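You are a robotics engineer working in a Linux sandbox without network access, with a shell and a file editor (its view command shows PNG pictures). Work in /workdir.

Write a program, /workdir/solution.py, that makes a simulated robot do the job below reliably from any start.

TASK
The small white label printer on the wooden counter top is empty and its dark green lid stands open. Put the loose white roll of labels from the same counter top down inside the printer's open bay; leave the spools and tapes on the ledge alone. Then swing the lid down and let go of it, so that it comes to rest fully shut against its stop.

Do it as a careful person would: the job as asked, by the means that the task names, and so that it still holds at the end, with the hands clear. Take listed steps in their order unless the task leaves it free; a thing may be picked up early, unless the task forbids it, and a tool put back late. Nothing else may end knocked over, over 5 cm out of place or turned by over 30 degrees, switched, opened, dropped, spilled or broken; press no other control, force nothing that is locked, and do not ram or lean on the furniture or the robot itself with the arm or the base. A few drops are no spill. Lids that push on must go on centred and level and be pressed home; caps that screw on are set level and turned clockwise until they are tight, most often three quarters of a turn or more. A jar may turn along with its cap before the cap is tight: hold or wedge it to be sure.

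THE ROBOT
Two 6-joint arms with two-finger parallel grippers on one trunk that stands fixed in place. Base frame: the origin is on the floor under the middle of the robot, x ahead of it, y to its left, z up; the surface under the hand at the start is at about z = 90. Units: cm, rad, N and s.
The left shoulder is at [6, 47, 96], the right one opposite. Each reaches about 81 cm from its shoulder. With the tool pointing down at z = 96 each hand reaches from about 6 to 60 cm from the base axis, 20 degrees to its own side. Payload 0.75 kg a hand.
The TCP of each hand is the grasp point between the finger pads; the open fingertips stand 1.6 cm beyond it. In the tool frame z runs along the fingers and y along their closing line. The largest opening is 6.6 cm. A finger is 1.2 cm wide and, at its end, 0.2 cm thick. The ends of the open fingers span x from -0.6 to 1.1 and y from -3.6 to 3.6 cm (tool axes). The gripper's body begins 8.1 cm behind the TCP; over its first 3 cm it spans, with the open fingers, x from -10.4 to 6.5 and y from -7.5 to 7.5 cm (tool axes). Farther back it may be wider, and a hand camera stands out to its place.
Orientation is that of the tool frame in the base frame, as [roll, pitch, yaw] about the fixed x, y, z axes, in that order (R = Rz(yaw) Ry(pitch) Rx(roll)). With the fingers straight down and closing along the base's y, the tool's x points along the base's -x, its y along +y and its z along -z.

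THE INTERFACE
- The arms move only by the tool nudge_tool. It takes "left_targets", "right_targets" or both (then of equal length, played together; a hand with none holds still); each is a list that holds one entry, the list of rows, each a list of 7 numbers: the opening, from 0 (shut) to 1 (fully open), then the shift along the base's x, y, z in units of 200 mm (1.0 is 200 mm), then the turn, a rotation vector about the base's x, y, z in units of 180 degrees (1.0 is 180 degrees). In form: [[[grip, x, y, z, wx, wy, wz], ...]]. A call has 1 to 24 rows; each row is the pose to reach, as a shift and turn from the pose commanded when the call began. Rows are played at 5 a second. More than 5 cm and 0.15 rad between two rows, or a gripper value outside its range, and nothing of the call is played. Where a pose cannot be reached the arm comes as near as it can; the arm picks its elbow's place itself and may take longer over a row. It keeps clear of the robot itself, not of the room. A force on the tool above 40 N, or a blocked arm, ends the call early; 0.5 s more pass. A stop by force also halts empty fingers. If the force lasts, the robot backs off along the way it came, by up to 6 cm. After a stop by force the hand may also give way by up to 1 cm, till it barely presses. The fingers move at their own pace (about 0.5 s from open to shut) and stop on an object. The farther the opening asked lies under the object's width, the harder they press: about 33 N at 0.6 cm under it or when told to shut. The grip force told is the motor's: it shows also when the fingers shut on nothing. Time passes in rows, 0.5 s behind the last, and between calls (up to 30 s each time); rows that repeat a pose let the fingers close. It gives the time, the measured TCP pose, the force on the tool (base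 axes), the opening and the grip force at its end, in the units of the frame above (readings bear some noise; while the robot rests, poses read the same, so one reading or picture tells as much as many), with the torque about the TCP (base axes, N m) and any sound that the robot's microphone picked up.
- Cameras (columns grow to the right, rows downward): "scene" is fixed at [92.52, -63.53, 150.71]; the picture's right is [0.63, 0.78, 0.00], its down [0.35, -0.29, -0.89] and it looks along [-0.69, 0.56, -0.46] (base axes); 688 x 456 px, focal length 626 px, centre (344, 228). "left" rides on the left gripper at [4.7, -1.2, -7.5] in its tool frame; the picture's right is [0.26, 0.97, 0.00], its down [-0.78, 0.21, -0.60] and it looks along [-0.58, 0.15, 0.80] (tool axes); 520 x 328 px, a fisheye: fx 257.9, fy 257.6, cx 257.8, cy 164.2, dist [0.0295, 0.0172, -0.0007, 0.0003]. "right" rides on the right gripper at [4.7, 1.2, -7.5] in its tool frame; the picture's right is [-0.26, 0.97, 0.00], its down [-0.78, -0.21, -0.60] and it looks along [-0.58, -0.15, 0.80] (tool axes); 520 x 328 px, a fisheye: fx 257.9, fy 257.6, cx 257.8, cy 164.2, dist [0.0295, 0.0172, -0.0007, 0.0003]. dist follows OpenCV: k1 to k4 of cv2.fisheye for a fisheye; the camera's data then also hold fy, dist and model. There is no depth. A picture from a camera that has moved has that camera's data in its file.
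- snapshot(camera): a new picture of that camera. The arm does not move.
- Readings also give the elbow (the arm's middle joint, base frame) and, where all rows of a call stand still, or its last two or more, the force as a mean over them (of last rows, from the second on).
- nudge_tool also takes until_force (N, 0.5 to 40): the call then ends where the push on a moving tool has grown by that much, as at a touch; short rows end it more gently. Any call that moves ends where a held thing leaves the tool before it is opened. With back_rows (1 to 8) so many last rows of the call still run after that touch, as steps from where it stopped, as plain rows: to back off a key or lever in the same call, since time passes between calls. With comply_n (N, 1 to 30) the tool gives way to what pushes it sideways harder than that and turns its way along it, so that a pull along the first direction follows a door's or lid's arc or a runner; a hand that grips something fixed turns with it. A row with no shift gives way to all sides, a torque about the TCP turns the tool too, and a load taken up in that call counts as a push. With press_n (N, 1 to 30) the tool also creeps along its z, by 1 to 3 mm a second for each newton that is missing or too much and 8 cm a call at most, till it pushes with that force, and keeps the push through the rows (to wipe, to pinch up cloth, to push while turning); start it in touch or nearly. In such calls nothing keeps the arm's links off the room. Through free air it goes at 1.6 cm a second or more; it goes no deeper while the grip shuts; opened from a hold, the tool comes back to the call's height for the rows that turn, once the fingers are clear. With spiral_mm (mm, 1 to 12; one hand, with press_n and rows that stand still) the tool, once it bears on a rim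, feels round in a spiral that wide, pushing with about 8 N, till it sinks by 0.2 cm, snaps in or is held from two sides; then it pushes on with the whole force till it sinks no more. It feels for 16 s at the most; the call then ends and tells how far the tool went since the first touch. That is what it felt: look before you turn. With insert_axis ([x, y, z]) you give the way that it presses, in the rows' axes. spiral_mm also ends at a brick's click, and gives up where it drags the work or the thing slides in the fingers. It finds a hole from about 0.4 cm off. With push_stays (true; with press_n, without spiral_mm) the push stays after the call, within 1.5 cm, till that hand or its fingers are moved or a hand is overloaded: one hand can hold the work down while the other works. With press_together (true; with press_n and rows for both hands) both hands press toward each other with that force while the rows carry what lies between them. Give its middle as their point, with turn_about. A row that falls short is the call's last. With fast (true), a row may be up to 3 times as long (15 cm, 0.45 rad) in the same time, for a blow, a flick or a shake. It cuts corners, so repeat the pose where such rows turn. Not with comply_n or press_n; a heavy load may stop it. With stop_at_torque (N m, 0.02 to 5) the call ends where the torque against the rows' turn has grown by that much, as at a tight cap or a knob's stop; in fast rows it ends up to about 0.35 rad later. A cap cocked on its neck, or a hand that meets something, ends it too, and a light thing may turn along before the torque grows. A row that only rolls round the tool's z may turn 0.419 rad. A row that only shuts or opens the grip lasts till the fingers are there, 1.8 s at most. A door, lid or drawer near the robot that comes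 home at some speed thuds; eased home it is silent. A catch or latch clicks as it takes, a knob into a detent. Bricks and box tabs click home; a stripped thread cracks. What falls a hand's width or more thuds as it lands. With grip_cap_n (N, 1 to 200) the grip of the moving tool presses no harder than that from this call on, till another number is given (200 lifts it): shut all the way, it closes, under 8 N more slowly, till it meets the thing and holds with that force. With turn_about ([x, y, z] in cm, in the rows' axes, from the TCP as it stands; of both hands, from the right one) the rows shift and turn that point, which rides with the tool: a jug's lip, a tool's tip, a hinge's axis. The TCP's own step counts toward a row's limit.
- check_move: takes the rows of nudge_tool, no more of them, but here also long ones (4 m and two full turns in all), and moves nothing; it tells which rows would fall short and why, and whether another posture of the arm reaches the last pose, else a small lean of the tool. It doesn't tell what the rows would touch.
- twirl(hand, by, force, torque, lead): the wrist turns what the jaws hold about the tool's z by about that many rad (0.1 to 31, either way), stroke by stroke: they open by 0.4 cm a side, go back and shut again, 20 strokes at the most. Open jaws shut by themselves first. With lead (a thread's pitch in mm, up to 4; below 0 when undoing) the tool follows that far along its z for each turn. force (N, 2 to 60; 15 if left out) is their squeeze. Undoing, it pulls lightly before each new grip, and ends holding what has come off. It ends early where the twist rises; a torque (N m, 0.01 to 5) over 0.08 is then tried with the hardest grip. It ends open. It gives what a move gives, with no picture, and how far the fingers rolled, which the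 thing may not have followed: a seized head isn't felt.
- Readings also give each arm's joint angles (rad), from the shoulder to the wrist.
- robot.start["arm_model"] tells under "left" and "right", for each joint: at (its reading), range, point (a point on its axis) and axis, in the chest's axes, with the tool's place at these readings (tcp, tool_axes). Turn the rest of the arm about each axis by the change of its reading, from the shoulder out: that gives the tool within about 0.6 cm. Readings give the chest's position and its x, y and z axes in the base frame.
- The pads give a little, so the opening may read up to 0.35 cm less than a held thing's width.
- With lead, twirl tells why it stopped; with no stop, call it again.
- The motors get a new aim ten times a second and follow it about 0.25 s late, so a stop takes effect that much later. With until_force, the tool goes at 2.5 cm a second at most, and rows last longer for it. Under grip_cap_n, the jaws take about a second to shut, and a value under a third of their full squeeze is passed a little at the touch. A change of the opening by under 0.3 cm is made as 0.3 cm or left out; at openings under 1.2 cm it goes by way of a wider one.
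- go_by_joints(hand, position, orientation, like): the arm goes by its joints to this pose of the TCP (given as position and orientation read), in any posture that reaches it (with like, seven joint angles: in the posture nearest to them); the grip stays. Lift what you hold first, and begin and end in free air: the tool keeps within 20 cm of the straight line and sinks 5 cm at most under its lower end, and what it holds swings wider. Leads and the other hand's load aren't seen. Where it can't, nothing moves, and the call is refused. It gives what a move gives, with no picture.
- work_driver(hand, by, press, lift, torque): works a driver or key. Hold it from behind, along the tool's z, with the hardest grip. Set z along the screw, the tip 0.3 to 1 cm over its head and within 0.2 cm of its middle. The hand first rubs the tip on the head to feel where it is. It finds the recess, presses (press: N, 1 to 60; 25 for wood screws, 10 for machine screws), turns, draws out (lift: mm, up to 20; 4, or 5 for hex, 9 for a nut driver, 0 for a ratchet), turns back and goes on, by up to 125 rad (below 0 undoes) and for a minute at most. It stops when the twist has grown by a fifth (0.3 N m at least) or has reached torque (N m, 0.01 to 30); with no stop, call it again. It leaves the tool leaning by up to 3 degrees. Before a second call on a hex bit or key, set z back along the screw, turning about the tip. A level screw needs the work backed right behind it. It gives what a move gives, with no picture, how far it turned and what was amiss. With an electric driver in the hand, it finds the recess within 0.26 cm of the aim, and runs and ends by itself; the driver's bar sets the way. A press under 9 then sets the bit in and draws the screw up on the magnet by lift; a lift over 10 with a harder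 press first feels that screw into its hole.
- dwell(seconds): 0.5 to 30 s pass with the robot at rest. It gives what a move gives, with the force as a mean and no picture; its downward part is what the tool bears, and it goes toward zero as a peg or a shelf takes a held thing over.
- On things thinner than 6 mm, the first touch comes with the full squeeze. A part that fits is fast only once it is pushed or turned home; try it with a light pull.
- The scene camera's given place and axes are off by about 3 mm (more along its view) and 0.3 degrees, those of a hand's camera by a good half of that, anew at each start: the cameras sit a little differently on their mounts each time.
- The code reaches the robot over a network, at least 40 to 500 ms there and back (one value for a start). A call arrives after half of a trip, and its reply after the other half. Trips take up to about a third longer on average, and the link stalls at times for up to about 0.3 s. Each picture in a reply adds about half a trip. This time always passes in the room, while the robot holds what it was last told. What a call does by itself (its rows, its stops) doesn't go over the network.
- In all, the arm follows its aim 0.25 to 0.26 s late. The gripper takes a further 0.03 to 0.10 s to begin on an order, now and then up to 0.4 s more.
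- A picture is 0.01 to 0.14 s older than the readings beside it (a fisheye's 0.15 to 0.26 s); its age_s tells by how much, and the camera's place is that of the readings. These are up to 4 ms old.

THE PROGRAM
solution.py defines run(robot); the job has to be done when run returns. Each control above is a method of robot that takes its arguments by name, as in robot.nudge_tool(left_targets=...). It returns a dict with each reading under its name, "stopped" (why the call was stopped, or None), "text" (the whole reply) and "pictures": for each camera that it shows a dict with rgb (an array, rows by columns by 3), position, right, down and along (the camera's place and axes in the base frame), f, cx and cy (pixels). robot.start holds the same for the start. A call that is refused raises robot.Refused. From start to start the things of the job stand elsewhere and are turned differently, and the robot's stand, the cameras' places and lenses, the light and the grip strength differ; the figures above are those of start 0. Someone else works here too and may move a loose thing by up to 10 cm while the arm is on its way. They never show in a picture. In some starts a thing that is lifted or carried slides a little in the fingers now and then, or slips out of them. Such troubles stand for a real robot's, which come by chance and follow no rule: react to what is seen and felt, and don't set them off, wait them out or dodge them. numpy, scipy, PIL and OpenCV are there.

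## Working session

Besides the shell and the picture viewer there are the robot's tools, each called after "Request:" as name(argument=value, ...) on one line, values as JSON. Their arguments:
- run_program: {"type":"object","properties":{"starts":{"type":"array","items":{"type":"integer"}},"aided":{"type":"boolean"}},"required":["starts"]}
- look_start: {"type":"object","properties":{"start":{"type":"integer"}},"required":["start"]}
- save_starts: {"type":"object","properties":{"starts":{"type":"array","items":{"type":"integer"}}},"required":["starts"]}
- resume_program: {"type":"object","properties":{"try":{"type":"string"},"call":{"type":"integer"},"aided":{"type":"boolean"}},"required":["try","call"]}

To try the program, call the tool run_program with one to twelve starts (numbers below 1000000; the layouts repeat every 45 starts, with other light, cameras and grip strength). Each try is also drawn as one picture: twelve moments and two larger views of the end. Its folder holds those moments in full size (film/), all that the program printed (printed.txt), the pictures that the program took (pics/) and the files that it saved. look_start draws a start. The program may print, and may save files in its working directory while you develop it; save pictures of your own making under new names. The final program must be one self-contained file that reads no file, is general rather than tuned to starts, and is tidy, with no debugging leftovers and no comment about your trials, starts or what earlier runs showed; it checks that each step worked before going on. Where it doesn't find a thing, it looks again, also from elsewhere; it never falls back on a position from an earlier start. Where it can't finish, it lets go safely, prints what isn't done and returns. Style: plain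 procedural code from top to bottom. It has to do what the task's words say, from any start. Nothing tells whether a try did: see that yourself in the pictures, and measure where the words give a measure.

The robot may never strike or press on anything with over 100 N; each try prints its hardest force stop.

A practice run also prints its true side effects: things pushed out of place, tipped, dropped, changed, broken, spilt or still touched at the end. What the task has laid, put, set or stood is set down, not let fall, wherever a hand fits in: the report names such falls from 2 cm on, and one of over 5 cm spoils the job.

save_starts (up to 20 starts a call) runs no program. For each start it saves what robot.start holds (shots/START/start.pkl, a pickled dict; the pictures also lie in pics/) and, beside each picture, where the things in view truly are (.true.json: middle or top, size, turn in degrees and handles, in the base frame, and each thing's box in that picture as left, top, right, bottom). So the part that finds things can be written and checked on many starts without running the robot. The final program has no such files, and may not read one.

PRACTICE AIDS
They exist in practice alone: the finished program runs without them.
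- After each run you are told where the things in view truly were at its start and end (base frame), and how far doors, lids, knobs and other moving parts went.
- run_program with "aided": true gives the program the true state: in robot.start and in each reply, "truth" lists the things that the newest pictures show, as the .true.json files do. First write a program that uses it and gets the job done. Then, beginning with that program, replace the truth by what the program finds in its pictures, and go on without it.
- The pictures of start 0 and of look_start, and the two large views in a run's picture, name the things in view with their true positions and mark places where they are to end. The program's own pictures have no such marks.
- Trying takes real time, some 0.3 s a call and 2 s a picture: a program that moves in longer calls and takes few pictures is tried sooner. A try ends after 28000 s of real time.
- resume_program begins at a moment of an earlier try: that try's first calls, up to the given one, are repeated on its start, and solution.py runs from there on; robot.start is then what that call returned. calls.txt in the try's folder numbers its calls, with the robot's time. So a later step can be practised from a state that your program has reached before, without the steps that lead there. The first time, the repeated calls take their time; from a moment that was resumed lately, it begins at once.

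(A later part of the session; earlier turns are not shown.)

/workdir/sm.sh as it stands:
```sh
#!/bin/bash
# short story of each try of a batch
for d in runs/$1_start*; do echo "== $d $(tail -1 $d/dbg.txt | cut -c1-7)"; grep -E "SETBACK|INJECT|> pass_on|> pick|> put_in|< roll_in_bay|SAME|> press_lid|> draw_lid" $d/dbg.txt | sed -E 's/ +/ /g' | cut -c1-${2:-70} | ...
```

Request:
run_program(starts=[48,58,62,74,47,53,45,49], aided=true)

```text
start 48: the program ran to its end; ended at 242 s after 164 calls; force stops 0; side effects: none; picture: runs/015_start48/film.png
truly, at the start (base frame, cm): label roll middle [50.0, 11.8, 92.7], turned -91.0 degrees; label printer lid middle [60.0, -3.0, 105.4], turned to 97.9 degrees (shut 0.0, open 100.0); expired card middle [41.0, -49.0, 90.0], turned -78.0 degrees; impulse sealer power switch middle [50.5, -62.0, 92.5], slid to -0.0 (shut 0.0, open 1.4); sealer arm middle [66.3, -64.0, 105.3], turned to -0.0 degrees (shut 0.0, open 24.0); scale on button middle [60.0, 27.8, 93.1], slid to -0.0 (shut 0.0, open 0.2); length of twine middle [36.8, -13.9, 90.2]; card sleeve middle [47.8, -79.0, 90.1], turned -87.0 degrees
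truly, at the end (base frame, cm): label roll middle [53.6, -3.5, 94.0], turned -141.0 degrees; label printer lid middle [53.2, -3.0, 99.0], turned to -0.0 degrees (shut 0.0, open 100.0); expired card middle [41.0, -49.0, 90.0], turned -78.0 degrees; impulse sealer power switch middle [50.5, -62.0, 92.5], slid to -0.0 (shut 0.0, open 1.4); sealer arm middle [66.3, -64.0, 105.3], turned to -0.0 degrees (shut 0.0, open 24.0); length of twine middle [36.8, -13.9, 90.2]; scale on button middle [60.0, 27.8, 93.1], slid to -0.0 (shut 0.0, open 0.2); card sleeve middle [47.8, -79.0, 90.1], turned -87.0 degrees
truly, parts that move: label printer lid turns from 0 (shut) to 100 (open) degrees: 97.9 at the start, -0 to 97.9 on the way, -0 at the end; impulse sealer power switch slides from 0 (shut) to 14 (open) mm: -0 at the start, -0 to -0 on the way, -0 at the end; sealer arm turns from 0 (shut) to 24 (open) degrees: -0 at the start, -0 to -0 on the way, -0 at the end; scale on button slides from 0 (shut) to 2 (open) mm: -0 at the start, -0 to -0 on the way, -0 at the end; label button slides from 0 (shut) to 2 (open) mm: -0 at the start, -0 to -0 on the way, -0 at the end; scale tare button slides from 0 (shut) to 2 (open) mm: -0 at the start, -0 to -0 on the way, -0 at the end; top card drawer slides from 0 (shut) to 390 (open) mm: 0 at the start, 0 to 0 on the way, 0 at the end; scale pan slides from 0 (shut) to 13 (open) mm: 0.1 at the start, 0.1 to 0.1 on the way, 0.1 at the end
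Trying again: stopped in row 7 (left hand): the held thing left the tool; the commanded pose is now the measured one
Done: the roll is in the bay and the lid is shut.

start 58: the program ran to its end; ended at 174 s after 124 calls; force stops 0; side effects: none; picture: runs/015_start58/film.png
truly, at the start (base frame, cm): label roll middle [48.2, 9.8, 92.7], turned 121.0 degrees; label printer lid middle [60.0, -3.0, 105.4], turned to 97.9 degrees (shut 0.0, open 100.0); expired card middle [41.0, -49.0, 90.0], turned -78.0 degrees; impulse sealer power switch middle [50.5, -62.0, 92.5], slid to -0.0 (shut 0.0, open 1.4); sealer arm middle [66.3, -64.0, 105.3], turned to -0.0 degrees (shut 0.0, open 24.0); length of twine middle [36.8, -13.9, 90.2]; card sleeve middle [47.8, -79.0, 90.1], turned -87.0 degrees
truly, at the end (base frame, cm): label roll middle [53.7, -3.8, 94.0], turned 91.0 degrees; label printer lid middle [53.2, -3.0, 99.0], turned to -0.0 degrees (shut 0.0, open 100.0); expired card middle [41.0, -49.0, 90.0], turned -78.0 degrees; impulse sealer power switch middle [50.5, -62.0, 92.5], slid to -0.0 (shut 0.0, open 1.4); sealer arm middle [66.3, -64.0, 105.3], turned to -0.0 degrees (shut 0.0, open 24.0); scale on button middle [60.0, 27.8, 93.1], slid to -0.0 (shut 0.0, open 0.2); length of twine middle [36.8, -13.9, 90.2]
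truly, parts that move: label printer lid turns from 0 (shut) to 100 (open) degrees: 97.9 at the start, -0 to 97.9 on the way, -0 at the end; impulse sealer power switch slides from 0 (shut) to 14 (open) mm: -0 at the start, -0 to -0 on the way, -0 at the end; sealer arm turns from 0 (shut) to 24 (open) degrees: -0 at the start, -0 to -0 on the way, -0 at the end; label button slides from 0 (shut) to 2 (open) mm: -0 at the start, -0 to -0 on the way, -0 at the end; scale tare button slides from 0 (shut) to 2 (open) mm: -0 at the start, -0 to -0 on the way, -0 at the end; top card drawer slides from 0 (shut) to 390 (open) mm: 0 at the start, 0 to 0 on the way, 0 at the end; scale pan slides from 0 (shut) to 13 (open) mm: 0.1 at the start, 0.1 to 0.1 on the way, 0.1 at the end; second card drawer slides from 0 (shut) to 390 (open) mm: 0 at the start, 0 to 0 on the way, 0 at the end
Done: the roll is in the bay and the lid is shut.

start 62: the program ran to its end; ended at 206 s after 142 calls; force stops 0; side effects: none; picture: runs/015_start62/film.png
truly, at the start (base frame, cm): label roll middle [36.1, 16.4, 92.7], turned 83.0 degrees; label printer lid middle [60.0, -3.0, 105.4], turned to 97.9 degrees (shut 0.0, open 100.0); expired card middle [41.0, -49.0, 90.0], turned -78.0 degrees; impulse sealer power switch middle [50.5, -62.0, 92.5], slid to -0.0 (shut 0.0, open 1.4); sealer arm middle [66.3, -64.0, 105.3], turned to -0.0 degrees (shut 0.0, open 24.0); length of twine middle [36.8, -13.9, 90.2]; card sleeve middle [47.8, -79.0, 90.1], turned -87.0 degrees
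truly, at the end (base frame, cm): label roll middle [53.2, -3.2, 94.1], turned 44.0 degrees; label printer lid middle [53.2, -3.0, 99.0], turned to -0.0 degrees (shut 0.0, open 100.0); expired card middle [41.0, -49.0, 90.0], turned -78.0 degrees; impulse sealer power switch middle [50.5, -62.0, 92.5], slid to -0.0 (shut 0.0, open 1.4); sealer arm middle [66.3, -64.0, 105.3], turned to -0.0 degrees (shut 0.0, open 24.0); scale on button middle [60.0, 27.8, 93.1], slid to -0.0 (shut 0.0, open 0.2); length of twine middle [36.8, -13.9, 90.2]
truly, parts that move: label printer lid turns from 0 (shut) to 100 (open) degrees: 97.9 at the start, -0 to 97.9 on the way, -0 at the end; impulse sealer power switch slides from 0 (shut) to 14 (open) mm: -0 at the start, -0 to -0 on the way, -0 at the end; sealer arm turns from 0 (shut) to 24 (open) degrees: -0 at the start, -0 to -0 on the way, -0 at the end; label button slides from 0 (shut) to 2 (open) mm: -0 at the start, -0 to -0 on the way, -0 at the end; top card drawer slides from 0 (shut) to 390 (open) mm: 0 at the start, 0 to 0 on the way, 0 at the end; scale pan slides from 0 (shut) to 13 (open) mm: 0.1 at the start, 0.1 to 0.1 on the way, 0.1 at the end; second card drawer slides from 0 (shut) to 390 (open) mm: 0 at the start, 0 to 0 on the way, 0 at the end; scale tare button slides from 0 (shut) to 2 (open) mm: -0 at the start, -0 to -0 on the way, -0 at the end
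Trying again: the arm is held back
Done: the roll is in the bay and the lid is shut.

start 74: the program ran to its end; ended at 219 s after 126 calls; force stops 0; side effects: none; picture: runs/015_start74/film.png
truly, at the start (base frame, cm): label roll middle [44.5, 8.7, 92.7], turned 43.0 degrees; label printer lid middle [55.0, -8.0, 105.4], turned to 97.9 degrees (shut 0.0, open 100.0); expired card middle [36.0, -54.0, 90.0], turned -78.0 degrees; length of twine middle [31.8, -18.9, 90.2]; sealer arm middle [61.3, -69.0, 105.3], turned to -0.0 degrees (shut 0.0, open 24.0); label button middle [39.8, -12.1, 98.1], slid to -0.0 (shut 0.0, open 0.2); tape lever middle [72.0, -48.3, 107.0], turned to -0.0 degrees (shut 0.0, open 65.0); impulse sealer middle [62.0, -69.0, 95.5], turned -90.0 degrees
truly, at the end (base frame, cm): label roll middle [47.5, -8.1, 94.1], turned -3.0 degrees; label printer lid middle [48.2, -8.0, 99.0], turned to -0.0 degrees (shut 0.0, open 100.0); expired card middle [36.0, -54.0, 90.0], turned -78.0 degrees; sealer arm middle [61.3, -69.0, 105.3], turned to -0.0 degrees (shut 0.0, open 24.0); length of twine middle [31.8, -18.9, 90.2]; label button middle [39.8, -12.1, 98.1], slid to -0.0 (shut 0.0, open 0.2); tape lever middle [72.0, -48.3, 107.0], turned to -0.0 degrees (shut 0.0, open 65.0); impulse sealer middle [62.0, -69.0, 95.5], turned -90.0 degrees
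truly, parts that move: label printer lid turns from 0 (shut) to 100 (open) degrees: 97.9 at the start, -0 to 100 on the way, -0 at the end; sealer arm turns from 0 (shut) to 24 (open) degrees: -0 at the start, -0 to -0 on the way, -0 at the end; label button slides from 0 (shut) to 2 (open) mm: -0 at the start, -0 to -0 on the way, -0 at the end; tape lever turns from 0 (shut) to 65 (open) degrees: -0 at the start, -0 to -0 on the way, -0 at the end; scale tare button slides from 0 (shut) to 2 (open) mm: -0 at the start, -0 to -0 on the way, -0 at the end; top card drawer slides from 0 (shut) to 390 (open) mm: 0 at the start, 0 to 0 on the way, 0 at the end; scale pan slides from 0 (shut) to 13 (open) mm: 0.1 at the start, 0.1 to 0.1 on the way, 0.1 at the end; second card drawer slides from 0 (shut) to 390 (open) mm: 0 at the start, 0 to 0 on the way, 0 at the end
Done: the roll is in the bay and the lid is shut.

start 47: the program ran to its end; ended at 334 s after 259 calls; force stops 0; side effects: none; picture: runs/015_start47/film.png
truly, at the start (base frame, cm): label roll middle [50.7, 14.9, 92.7], turned -83.0 degrees; label printer lid middle [65.0, -8.0, 105.4], turned to 97.9 degrees (shut 0.0, open 100.0); expired card middle [46.0, -54.0, 90.0], turned -78.0 degrees; impulse sealer power switch middle [55.5, -67.0, 92.5], slid to -0.0 (shut 0.0, open 1.4); length of twine middle [41.8, -18.9, 90.2]; label button middle [49.8, -12.1, 98.1], slid to -0.0 (shut 0.0, open 0.2)
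truly, at the end (base frame, cm): label roll middle [58.0, -8.6, 94.1], turned -90.0 degrees; label printer lid middle [58.2, -8.0, 99.0], turned to -0.0 degrees (shut 0.0, open 100.0); expired card middle [46.0, -54.0, 90.0], turned -78.0 degrees; length of twine middle [41.8, -18.9, 90.2]; impulse sealer power switch middle [55.5, -67.0, 92.5], slid to -0.0 (shut 0.0, open 1.4)
truly, parts that move: label printer lid turns from 0 (shut) to 100 (open) degrees: 97.9 at the start, -0 to 98 on the way, -0 at the end; impulse sealer power switch slides from 0 (shut) to 14 (open) mm: -0 at the start, -0 to -0 on the way, -0 at the end; label button slides from 0 (shut) to 2 (open) mm: -0 at the start, -0 to -0 on the way, -0 at the end; scale on button slides from 0 (shut) to 2 (open) mm: -0 at the start, -0 to -0 on the way, -0 at the end; scale tare button slides from 0 (shut) to 2 (open) mm: -0 at the start, -0 to -0 on the way, -0 at the end; top card drawer slides from 0 (shut) to 390 (open) mm: 0 at the start, 0 to 0 on the way, 0 at the end; scale pan slides from 0 (shut) to 13 (open) mm: 0.1 at the start, 0.1 to 0.1 on the way, 0.1 at the end; second card drawer slides from 0 (shut) to 390 (open) mm: 0 at the start, 0 to 0 on the way, 0 at the end
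Trying again: stopped in row 5 (left hand): the held thing left the tool; the commanded pose is now the measured one
Trying again: the roll is not in the fingers
Done: the roll is in the bay and the lid is shut.

start 53: the program ran to its end; ended at 245 s after 181 calls; force stops 0; side effects: none; picture: runs/015_start53/film.png
truly, at the start (base frame, cm): label roll middle [48.6, 13.5, 92.7], turned 22.0 degrees; label printer lid middle [60.0, -13.0, 105.4], turned to 97.9 degrees (shut 0.0, open 100.0); expired card middle [41.0, -59.0, 90.0], turned -78.0 degrees; length of twine middle [36.8, -23.9, 90.2]; label button middle [44.8, -17.1, 98.1], slid to -0.0 (shut 0.0, open 0.2); label printer middle [48.3, -13.0, 94.4], turned -90.0 degrees
truly, at the end (base frame, cm): label roll middle [52.5, -12.7, 94.1], turned -16.0 degrees; label printer lid middle [53.2, -13.0, 99.0], turned to -0.0 degrees (shut 0.0, open 100.0); expired card middle [41.0, -59.0, 90.0], turned -78.0 degrees; length of twine middle [36.8, -23.9, 90.2]; label button middle [44.8, -17.1, 98.1], slid to -0.0 (shut 0.0, open 0.2); label printer middle [48.3, -13.0, 94.4], turned -90.0 degrees
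truly, parts that move: label printer lid turns from 0 (shut) to 100 (open) degrees: 97.9 at the start, -0 to 97.9 on the way, -0 at the end; label button slides from 0 (shut) to 2 (open) mm: -0 at the start, -0 to -0 on the way, -0 at the end; scale tare button slides from 0 (shut) to 2 (open) mm: -0 at the start, -0 to -0 on the way, -0 at the end; scale on button slides from 0 (shut) to 2 (open) mm: -0 at the start, -0 to -0 on the way, -0 at the end; top card drawer slides from 0 (shut) to 390 (open) mm: 0 at the start, 0 to 0 on the way, 0 at the end; scale pan slides from 0 (shut) to 13 (open) mm: 0.1 at the start, 0.1 to 0.1 on the way, 0.1 at the end; impulse sealer power switch slides from 0 (shut) to 14 (open) mm: -0 at the start, -0 to -0 on the way, -0 at the end; second card drawer slides from 0 (shut) to 390 (open) mm: 0 at the start, 0 to 0 on the way, 0 at the end
Trying again: the roll is not where it was
Trying again: stopped in row 2 (right hand): the held thing left the tool; the commanded pose is now the measured one
Done: the roll is in the bay and the lid is shut.

start 45: the program ran to its end; ended at 155 s after 91 calls; force stops 0; side effects: none; picture: runs/015_start45/film.png
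truly, at the start (base frame, cm): label roll middle [45.2, 18.0, 92.7], turned 162.0 degrees; label roll bay top [48.2, -3.0, 91.3], turned -90.0 degrees; label printer lid middle [55.0, -3.0, 105.4], turned to 97.9 degrees (shut 0.0, open 100.0); expired card middle [36.0, -49.0, 90.0], turned -78.0 degrees; impulse sealer power switch middle [45.5, -62.0, 92.5], slid to -0.0 (shut 0.0, open 1.4); sealer arm middle [61.3, -64.0, 105.3], turned to -0.0 degrees (shut 0.0, open 24.0); length of twine middle [31.8, -13.9, 90.2]; impulse sealer middle [62.0, -64.0, 95.5], turned -90.0 degrees; card sleeve middle [42.8, -79.0, 90.1], turned -87.0 degrees; tape lever middle [72.0, -43.3, 107.0], turned to -0.0 degrees (shut 0.0, open 65.0); label button middle [39.8, -7.1, 98.1], slid to -0.0 (shut 0.0, open 0.2)
truly, at the end (base frame, cm): label roll middle [48.3, -2.2, 94.1], turned 175.0 degrees; label printer lid middle [48.2, -3.0, 99.0], turned to -0.0 degrees (shut 0.0, open 100.0); expired card middle [36.0, -49.0, 90.0], turned -78.0 degrees; impulse sealer power switch middle [45.5, -62.0, 92.5], slid to -0.0 (shut 0.0, open 1.4); sealer arm middle [61.3, -64.0, 105.3], turned to -0.0 degrees (shut 0.0, open 24.0); scale on button middle [55.0, 27.8, 93.1], slid to -0.0 (shut 0.0, open 0.2); length of twine middle [31.8, -13.9, 90.2]; tape lever middle [72.0, -43.3, 107.0], turned to -0.0 degrees (shut 0.0, open 65.0); card sleeve middle [42.8, -79.0, 90.1], turned -87.0 degrees; impulse sealer middle [62.0, -64.0, 95.5], turned -90.0 degrees
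truly, parts that move: label printer lid turns from 0 (shut) to 100 (open) degrees: 97.9 at the start, -0 to 97.9 on the way, -0 at the end; impulse sealer power switch slides from 0 (shut) to 14 (open) mm: -0 at the start, -0 to -0 on the way, -0 at the end; sealer arm turns from 0 (shut) to 24 (open) degrees: -0 at the start, -0 to -0 on the way, -0 at the end; tape lever turns from 0 (shut) to 65 (open) degrees: -0 at the start, -0 to -0 on the way, -0 at the end; label button slides from 0 (shut) to 2 (open) mm: -0 at the start, -0 to -0 on the way, -0 at the end; scale tare button slides from 0 (shut) to 2 (open) mm: -0 at the start, -0 to -0 on the way, -0 at the end; top card drawer slides from 0 (shut) to 390 (open) mm: 0 at the start, 0 to 0 on the way, 0 at the end; scale pan slides from 0 (shut) to 13 (open) mm: 0.1 at the start, 0.1 to 0.1 on the way, 0.1 at the end
Done: the roll is in the bay and the lid is shut.

start 49: the program ran to its end; ended at 155 s after 93 calls; force stops 0; side effects: none; picture: runs/015_start49/film.png
truly, at the start (base frame, cm): label roll middle [39.8, 25.7, 92.7], turned 48.0 degrees; label printer lid middle [55.0, 7.0, 105.4], turned to 97.9 degrees (shut 0.0, open 100.0); expired card middle [36.0, -39.0, 90.0], turned -78.0 degrees; impulse sealer power switch middle [45.5, -52.0, 92.5], slid to -0.0 (shut 0.0, open 1.4); sealer arm middle [61.3, -54.0, 105.3], turned to -0.0 degrees (shut 0.0, open 24.0); scale on button middle [55.0, 37.8, 93.1], slid to -0.0 (shut 0.0, open 0.2); card sleeve middle [42.8, -69.0, 90.1], turned -87.0 degrees; impulse sealer middle [62.0, -54.0, 95.5], turned -90.0 degrees; postal scale middle [65.6, 31.0, 91.4], turned -90.0 degrees
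truly, at the end (base frame, cm): label printer lid middle [48.2, 7.0, 99.0], turned to -0.0 degrees (shut 0.0, open 100.0); expired card middle [36.0, -39.0, 90.0], turned -78.0 degrees; impulse sealer power switch middle [45.5, -52.0, 92.5], slid to -0.0 (shut 0.0, open 1.4); sealer arm middle [61.3, -54.0, 105.3], turned to -0.0 degrees (shut 0.0, open 24.0); scale on button middle [55.0, 37.8, 93.1], slid to -0.0 (shut 0.0, open 0.2); card sleeve middle [42.8, -69.0, 90.1], turned -87.0 degrees; impulse sealer middle [62.0, -54.0, 95.5], turned -90.0 degrees; scale tare button middle [55.0, 24.2, 93.1], slid to -0.0 (shut 0.0, open 0.2)
truly, parts that move: label printer lid turns from 0 (shut) to 100 (open) degrees: 97.9 at the start, -0 to 99 on the way, -0 at the end; impulse sealer power switch slides from 0 (shut) to 14 (open) mm: -0 at the start, -0 to -0 on the way, -0 at the end; sealer arm turns from 0 (shut) to 24 (open) degrees: -0 at the start, -0 to -0 on the way, -0 at the end; scale on button slides from 0 (shut) to 2 (open) mm: -0 at the start, -0 to -0 on the way, -0 at the end; label button slides from 0 (shut) to 2 (open) mm: -0 at the start, -0 to -0 on the way, -0 at the end; top card drawer slides from 0 (shut) to 390 (open) mm: 0 at the start, 0 to 0 on the way, 0 at the end; scale pan slides from 0 (shut) to 13 (open) mm: 0.1 at the start, 0.1 to 0.1 on the way, 0.1 at the end; scale tare button slides from 0 (shut) to 2 (open) mm: -0 at the start, -0 to -0 on the way, -0 at the end
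Done: the roll is in the bay and the lid is shut.
```

```bash
cd /workdir && ./sm.sh 015 200 | head -200
```

```text
== runs/015_start45  154.5 
 9.1 > pick left ([45.72 17.55 92.8 ], [0.02 0.03 1. ])| 38.4 > put_in_bay left| 76.2 < roll_in_bay ([48.69 -2.57 94.29], [0.02 0.01 1. ])| 87.9 > draw_lid_down right| 108.3 > press_lid right|
== runs/015_start47  333.4 
 17.6 > pick left ([53.42 16.2 92.72], [0.01 0.01 1. ])| 43.6 > pass_on left| 45.9 SETBACK stopped in row 5 (left hand): the held thing left the tool; the commanded pose is now the measured one| 52.5 > pick left ([51.7 11.29 92.74], [0. 0.02 1. ])| 76.0 > pass_on left| 104.8 > pick right ([44.95 2.04 92.75], [0. 0. 1.])| 133.1 SETBACK the roll is not in the fingers| 150.0 > pick left ([48.49 5.3 92.74], [0.01 0.02 1. ])| 178.5 > pass_on left| 206.2 > pick right ([44.95 2.04 92.75], [0. 0. 1.])| 236.1 > put_in_bay right| 273.6 < roll_in_bay ([57.4 -9.74 94.29], [ 0.01 -0. 1. ])| 277.4 > draw_lid_down right| 296.8 > press_lid right|
== runs/015_start48  241.4 
 8.5 > pick left ([50.38 11.52 92.78], [ 0.01 -0. 1. ])| 35.5 > pass_on left| 38.7 SETBACK stopped in row 7 (left hand): the held thing left the tool; the commanded pose is now the measured one| 46.5 > pick left ([42.96 9.04 92.76], [-0. -0. 1.])| 75.5 > pass_on left| 104.5 > pick right ([40.51 7.62 92.75], [0. 0. 1.])| 136.9 > put_in_bay right| 179.9 < roll_in_bay ([53.92 -3.84 94.22], [-0.01 -0. 1. ])| 184.3 > draw_lid_down right| 205.1 > press_lid right|
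== runs/015_start49  154.1 
 8.0 > pick left ([40.45 26.06 92.75], [0.01 0.02 1. ])| 33.0 > put_in_bay left| 68.4 < roll_in_bay ([49.03 7.59 94.25], [-0.01 0.01 1. ])| 73.1 > draw_lid_down left| 94.7 > draw_lid_down left| 114.7 > press_lid left|
== runs/015_start53  244.8 
 8.4 > pick left ([48.33 13.01 92.72], [0. 0.01 1. ])| 18.8 SETBACK the roll is not where it was| 27.2 > pick left ([43.39 19.65 92.76], [0.03 0.02 1. ])| 52.1 > pass_on left| 80.0 > pick right ([39.83 -2.71 92.75], [0. 0. 1.])| 111.0 > put_in_bay right| 115.7 SETBACK stopped in row 2 (right hand): the held thing left the tool; the commanded pose is now the measured one| 125.4 > pick right ([36.28 3.12 92.72], [0.02 0.02 1. ])| 149.3 > put_in_bay right| 186.9 < roll_in_bay ([ 52.1 -13.24 94.29], [ 0.01 -0.01 1. ])| 190.9 > draw_lid_down right| 210.0 > press_lid right|
== runs/015_start58  174.0 
 7.9 > pick left ([47.98 9.52 92.7 ], [0. 0.02 1. ])| 33.3 > pass_on left| 59.5 > pick right ([40. 7.72 92.75], [0. 0. 1.])| 84.4 > put_in_bay right| 121.8 < roll_in_bay ([53.65 -3.82 94.23], [-0. -0. 1.])| 125.7 > draw_lid_down right| 147.8 > press_lid right|
== runs/015_start62  205.8 
 8.1 > pick left ([36.41 16.34 92.75], [0.02 0.01 1. ])| 34.5 > pass_on left| 62.8 > pick right ([40.48 7.81 92.75], [0. 0. 1.])| 90.9 > put_in_bay right| 104.1 SETBACK the arm is held back| 104.1 > put_in_bay right| 138.0 < roll_in_bay ([53.73 -3.11 94.28], [-0. -0. 1.])| 142.5 > draw_lid_down right| 166.2 > press_lid right|
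== runs/015_start74  217.8 
 9.7 > pick left ([44.56 9.28 92.72], [0.01 0.03 1. ])| 42.6 > pass_on left| 76.2 > pick right ([35.08 3.57 92.75], [0. 0. 1.])| 104.1 > put_in_bay right| 147.2 < roll_in_bay ([47.5 -7.34 94.19], [ 0.01 -0. 1. ])| 152.5 > draw_lid_down right| 174.1 > press_lid right|
```

```bash
cd /workdir && cat p1_head.py p2_move.py
```

```text
"""Put the roll of labels into the label printer's bay and shut the lid.

The roll is wider than the gripper opens, so it is pinched by its wall, with one finger in its core.
The hands' readings are off by some millimetres and degrees; a model of the printer, fitted to a hand's
picture, tells by how much. Units are cm and rad. Printer frame: the origin is on the counter under the
middle of the bay, x points to the hinge, z up.
"""
import cv2
import numpy as np
from scipy.ndimage import gaussian_filter1d, map_coordinates
from scipy.optimize import least_squares
from scipy.spatial import ConvexHull
from scipy.spatial.transform import Rotation

UP = np.array([0.0, 0.0, 1.0])
SIDE = {"left": 1, "right": -1}
COUNTER_Z = 90.0

FULL_OPENING = 6.6
FINGERTIP = np.array([0.4, 0.0, 1.6])       # tool frame
FINGER_LINE = np.array([0.11, 0.0, 0.994])  # a finger's middle line, tool frame
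FINGER_EDGES = np.array([[[-1.17, 0.285, -1.4], [-0.21, 0.024, 1.35]],  # a finger's outline as its camera sees it:
                         [[0.07, 0.0, 1.6], [0.66, 0.0, 1.6]],          # the ends of three edges, with y
                         [[0.9, 0.375, 1.35], [1.46, 1.53, -1.4]]])     # counted outward from the pad
WRIST_BEHIND_TCP = 20.0
WRIST_REACH = 58.0                          # from the shoulder, with the elbow still a little bent

ROLL_RADIUS, CORE_RADIUS, ROLL_HALF = 3.6, 1.28, 2.75
LABEL_HALF = 2.5                            # half the width of the white labels on the roll's side
ROLL_WALL = 2.45                            # the opening that reads when the wall is pinched
PINCH_LEAN = np.radians(18)                 # of the tool against the roll's axis
PINCH_REACH, BAY_REACH = 63.5, 67.0         # from the shoulder, for an easy pinch and an easy loading

BAY_HALF = np.array([5.4, 5.92])
BAY_FLOOR, BAY_RIM, BAY_WALL = 1.3, 8.6, 0.58
HINGE = np.array([6.0, 0.0, 9.47])
LID_TOP, LID_OPEN = 9.4, np.radians(98)


class Setback(Exception):
    """A step did not work; the hand backs off and the program looks again."""


class GiveUp(Exception):
    """The job can't be finished; the text says why."""


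# ---------------------------------------------------------------- geometry

def unit(vector):
    return vector / np.linalg.norm(vector, axis=-1, keepdims=True)


def turn(rotation_vector):
    return Rotation.from_rotvec(rotation_vector).as_matrix()


def heading(angle):
    return np.array([np.cos(angle), np.sin(angle), 0.0])


def tool_axes(azimuth, lean):
    """The fingers point down, swung out toward the azimuth by lean; the closing line is level."""
    return turn(azimuth * UP) @ turn([0, -lean, 0]) @ np.diag([-1.0, 1.0, -1.0])


def circle(centre, normal, radii, count):
    """Points on circles round one centre, as [radius, angle, xyz]."""
    first = unit(np.cross(normal, np.eye(3)[np.argmin(np.abs(normal))]))
    angles = np.arange(count) * 2 * np.pi / count
    spokes = np.outer(np.cos(angles), first) + np.outer(np.sin(angles), np.cross(normal, first))
    return centre + np.multiply.outer(np.atleast_1d(radii), spokes)


def box(x_range, half_width, z_range):
    return np.array([[x, y, z] for x in x_range for y in (-half_width, half_width) for z in z_range])


def rounded_box(half, radius, heights):
    corner = [half - radius + radius * heading(angle)[:2] for angle in (0, np.pi / 4, np.pi / 2)]
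    return np.array([[sx * x, sy * y, z] for sx in (-1, 1) for sy in (-1, 1) for x, y in corner for z in heights])


def swing(points, angle):
    """Open points of the lid by an angle, in the printer frame."""
    return HINGE + (points - HINGE) @ turn([0, angle, 0]).T


def printer_parts(lid_angle):
    """The printer's convex parts by name, each with its look and its corners."""
    button = [circle(np.array([-8.57, -4.01, z]), UP, 0.97, 12)[0] for z in (7.82, 8.12)]
    return {
        "body": ("white", rounded_box(BAY_HALF + BAY_WALL, 1.0, (0.2, BAY_RIM))),
        "mouth": ("shade", rounded_box(BAY_HALF, 0.7, (BAY_RIM,))),
        "front": ("white", box((-10.57, -6.16), 6.49, (0.2, 7.51))),
        "button": ("green", np.vstack(button)),
        "tray": ("dark", box((-15.98, -10.57), 5.35, (0.2, 3.06))),
        "lid": ("green", swing(box((-5.92, 5.94), 6.43, (8.86, 9.37)), lid_angle)),
        "tab": ("green", swing(box((-7.1, -5.92), 1.09, (8.87, 9.57)), lid_angle)),
    }


def roll_points(middle, axis):
    """Points on the roll's side."""
    return np.vstack([circle(middle + along * axis, axis, ROLL_RADIUS, 24)[0]
                      for along in np.linspace(-ROLL_HALF, ROLL_HALF, 5)])


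def stands(roll):
    """Whether the roll, given by its middle and axis, is on one of its faces rather than on its side."""
    return roll[1][2] > 0.7


def finger_points(side, opening):
    """Points on the edges of one wedge-shaped finger, in the tool frame."""
    back = np.linspace(0, 8.4, 22)
    thickness = np.interp(back, [0, 1.6, 3.6, 6.1], [0.27, 0.94, 1.6, 2.2])
    edges = (np.maximum(-0.2 - 0.4 * back, -3.2), np.minimum(0.9 + 0.21 * back, 2.8))
    return np.vstack([np.c_[x, side * (opening / 2 + depth), FINGERTIP[2] - back]
                      for x in edges for depth in (0 * back, thickness)])


def gripper_points(opening):
    """Points on the fingers, the rail, the camera and the bracket, in the tool frame."""
    rail = [[x, y, z] for x in (-2.5, 2.2) for y in np.linspace(-7.7, 7.7, 9) for z in (-7, -10)]
    fittings = [[x, y, z] for x, z in ((5.6, -7), (6.5, -8.4), (-10.4, -12), (-9.8, -9.6), (-7, -9.2))
                for y in (-2.4, 0, 2.4)]
    return np.vstack([finger_points(1, opening), finger_points(-1, opening), rail, fittings])


def from_printer(job, points):
    x, y, yaw = job["printer"]
    return np.asarray(points) @ turn(yaw * UP).T + [x, y, COUNTER_Z]


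def to_printer(job, points):
    x, y, yaw = job["printer"]
    return (np.asarray(points) - [x, y, COUNTER_Z]) @ turn(yaw * UP)


def printer_clearance(job, points):
    """The least distance of points in the base frame from the printer; below zero inside it."""
    def from_box(local, centre, half):
        excess = np.abs(local - centre) - half
        return np.linalg.norm(np.maximum(excess, 0), axis=1) + np.minimum(excess.max(axis=1), 0)

    local = to_printer(job, points)
    body = from_box(local, [0, 0, 0], [*(BAY_HALF + BAY_WALL), BAY_RIM])
    bay = from_box(local, [0, 0, 20], [*BAY_HALF, 20])
    return min(np.maximum(body, -bay).min(),
               from_box(local, [-8.3, 0, 0], [2.2, 6.5, 8.3]).min(),
               from_box(local, [-13.2, 0, 0], [2.8, 5.4, 3.1]).min(),
               from_box(swing(local, -job["lid"]), [-0.55, 0, 9.15], [6.55, 6.45, 0.4]).min())


# ---------------------------------------------------------------- moving

def read_pose(job, hand):
    now = job["now"]
    return np.array(now[hand + "_position"]), Rotation.from_euler("xyz", now[hand + "_orientation"]).as_matrix()


def tool_pose(job, hand):
    """Where the tool is: its reading, put right by the error that was last seen."""
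    position, axes = read_pose(job, hand)
    error = job["error"][hand]
    return position + error[3:], turn(error[:3]) @ axes


def opening(job, hand):
    return job["now"][hand + "_gripper_width"]


def bearing(job, hand, point):
    """The azimuth and the level distance of a point from the hand's shoulder."""
    x, y = (point - job["shoulder"][hand])[:2]
    return np.arctan2(y, x), np.hypot(x, y)


def pinching(job, hand):
    return job["grip"][hand] == 0 and abs(opening(job, hand) - ROLL_WALL) < 0.6


def holding(job, hand):
    return pinching(job, hand) or job["grip"][hand] == 0 and abs(opening(job, hand) - 2 * ROLL_HALF) < 0.6


def reach_left(job, hand, position, axes):
    """How much farther from the shoulder the wrist could be than this pose of the tool needs."""
    error = job["error"][hand]
    wrist = position - error[3:] - WRIST_BEHIND_TCP * turn(-error[:3]) @ axes[:, 2]
    return WRIST_REACH - np.linalg.norm(wrist - job["shoulder"][hand])


def lean_to_reach(job, hand, point, choices, anchor=(0, 0, 0)):
    """The pose that brings the anchor (tool frame) to the point.

    It has the first of the given axes that the arm reaches, or else the last, leaned out as far as the arm needs.
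    """
    choices = list(np.reshape(choices, (-1, 3, 3)))
    hinge_line = np.cross(heading(bearing(job, hand, point)[0]), UP)
    choices += list(turn(np.outer(np.radians(np.arange(0.5, 60, 0.5)), hinge_line)) @ choices[-1])
    axes = next((axes for axes in choices if reach_left(job, hand, point - axes @ anchor, axes) > 0), choices[-1])
    return point - axes @ anchor, axes


def note(job, reply):
    job["now"] = reply
    job["clicked"] |= "click" in reply["text"]
    return not reply["stopped"]


def play(job, hand, rows):
    try:
        return note(job, job["robot"].nudge_tool(**{hand + "_targets": [np.array(rows, float).tolist()]}))
    except job["robot"].Refused:
        return False


def glide(job, hand, poses, step=3.0):
    """Lead the tool through the poses, by at most step cm a row. False if the arm was stopped."""
    path = [tool_pose(job, hand)]
    for position, axes in poses:
        start, start_axes = path[-1]
        twist = Rotation.from_matrix(axes @ start_axes.T).as_rotvec()
        count = int(np.ceil(max(np.linalg.norm(position - start) / step, np.linalg.norm(twist) / 0.12, 0.5)))
        path += [(start + share * (position - start), turn(share * twist) @ start_axes)
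                 for share in np.arange(1, count + 1) / count]
    path.append(path[-1])
    to_readings = turn(-job["error"][hand][:3])
    for first in range(0, len(path) - 1, 24):
        start, start_axes = path[first]
        rows = [[job["grip"][hand], *(position - start) / 20,
                 *to_readings @ Rotation.from_matrix(axes @ start_axes.T).as_rotvec() / np.pi]
                for position, axes in path[first + 1:first + 25]]
        if not play(job, hand, rows):
            return False
    return True


def miss(job, hand, position):
    return np.linalg.norm(tool_pose(job, hand)[0] - position)


def go(job, hand, poses, step=3.0, within=0.5):
    """Glide through the poses, then make up for what the soft joints lag behind the last one.

    With the elbow nearly straight, the joints' friction alone can read as a force that stops the arm.
    """
    for _ in range(6):
        if glide(job, hand, poses, step):
            poses = poses[-1:]
            if miss(job, hand, poses[0][0]) < within:
                return
        elif "force" in str(job["now"]["stopped"]) and reach_left(job, hand, *tool_pose(job, hand)) < 2:
            poses = poses[np.argmin([miss(job, hand, position) for position, _ in poses]):]
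        else:
            raise Setback(job["now"]["stopped"] or "a move was refused")
    if miss(job, hand, poses[-1][0]) > within + 0.6:
        raise Setback("the arm is held back")


def shift(job, hand, by, step=3.0, within=0.5):
    """Move the tool straight away from things; a stop on the way only delays it."""
    position, axes = tool_pose(job, hand)
    pose = lean_to_reach(job, hand, position + by, axes)
    for _ in range(6):
        glide(job, hand, [pose], step)
        if miss(job, hand, pose[0]) < within:
            return


def set_grip(job, hand, width):
    job["grip"][hand] = width / FULL_OPENING
    for _ in range(3):
        if play(job, hand, [[job["grip"][hand], 0, 0, 0, 0, 0, 0]] * 3):
            return
```

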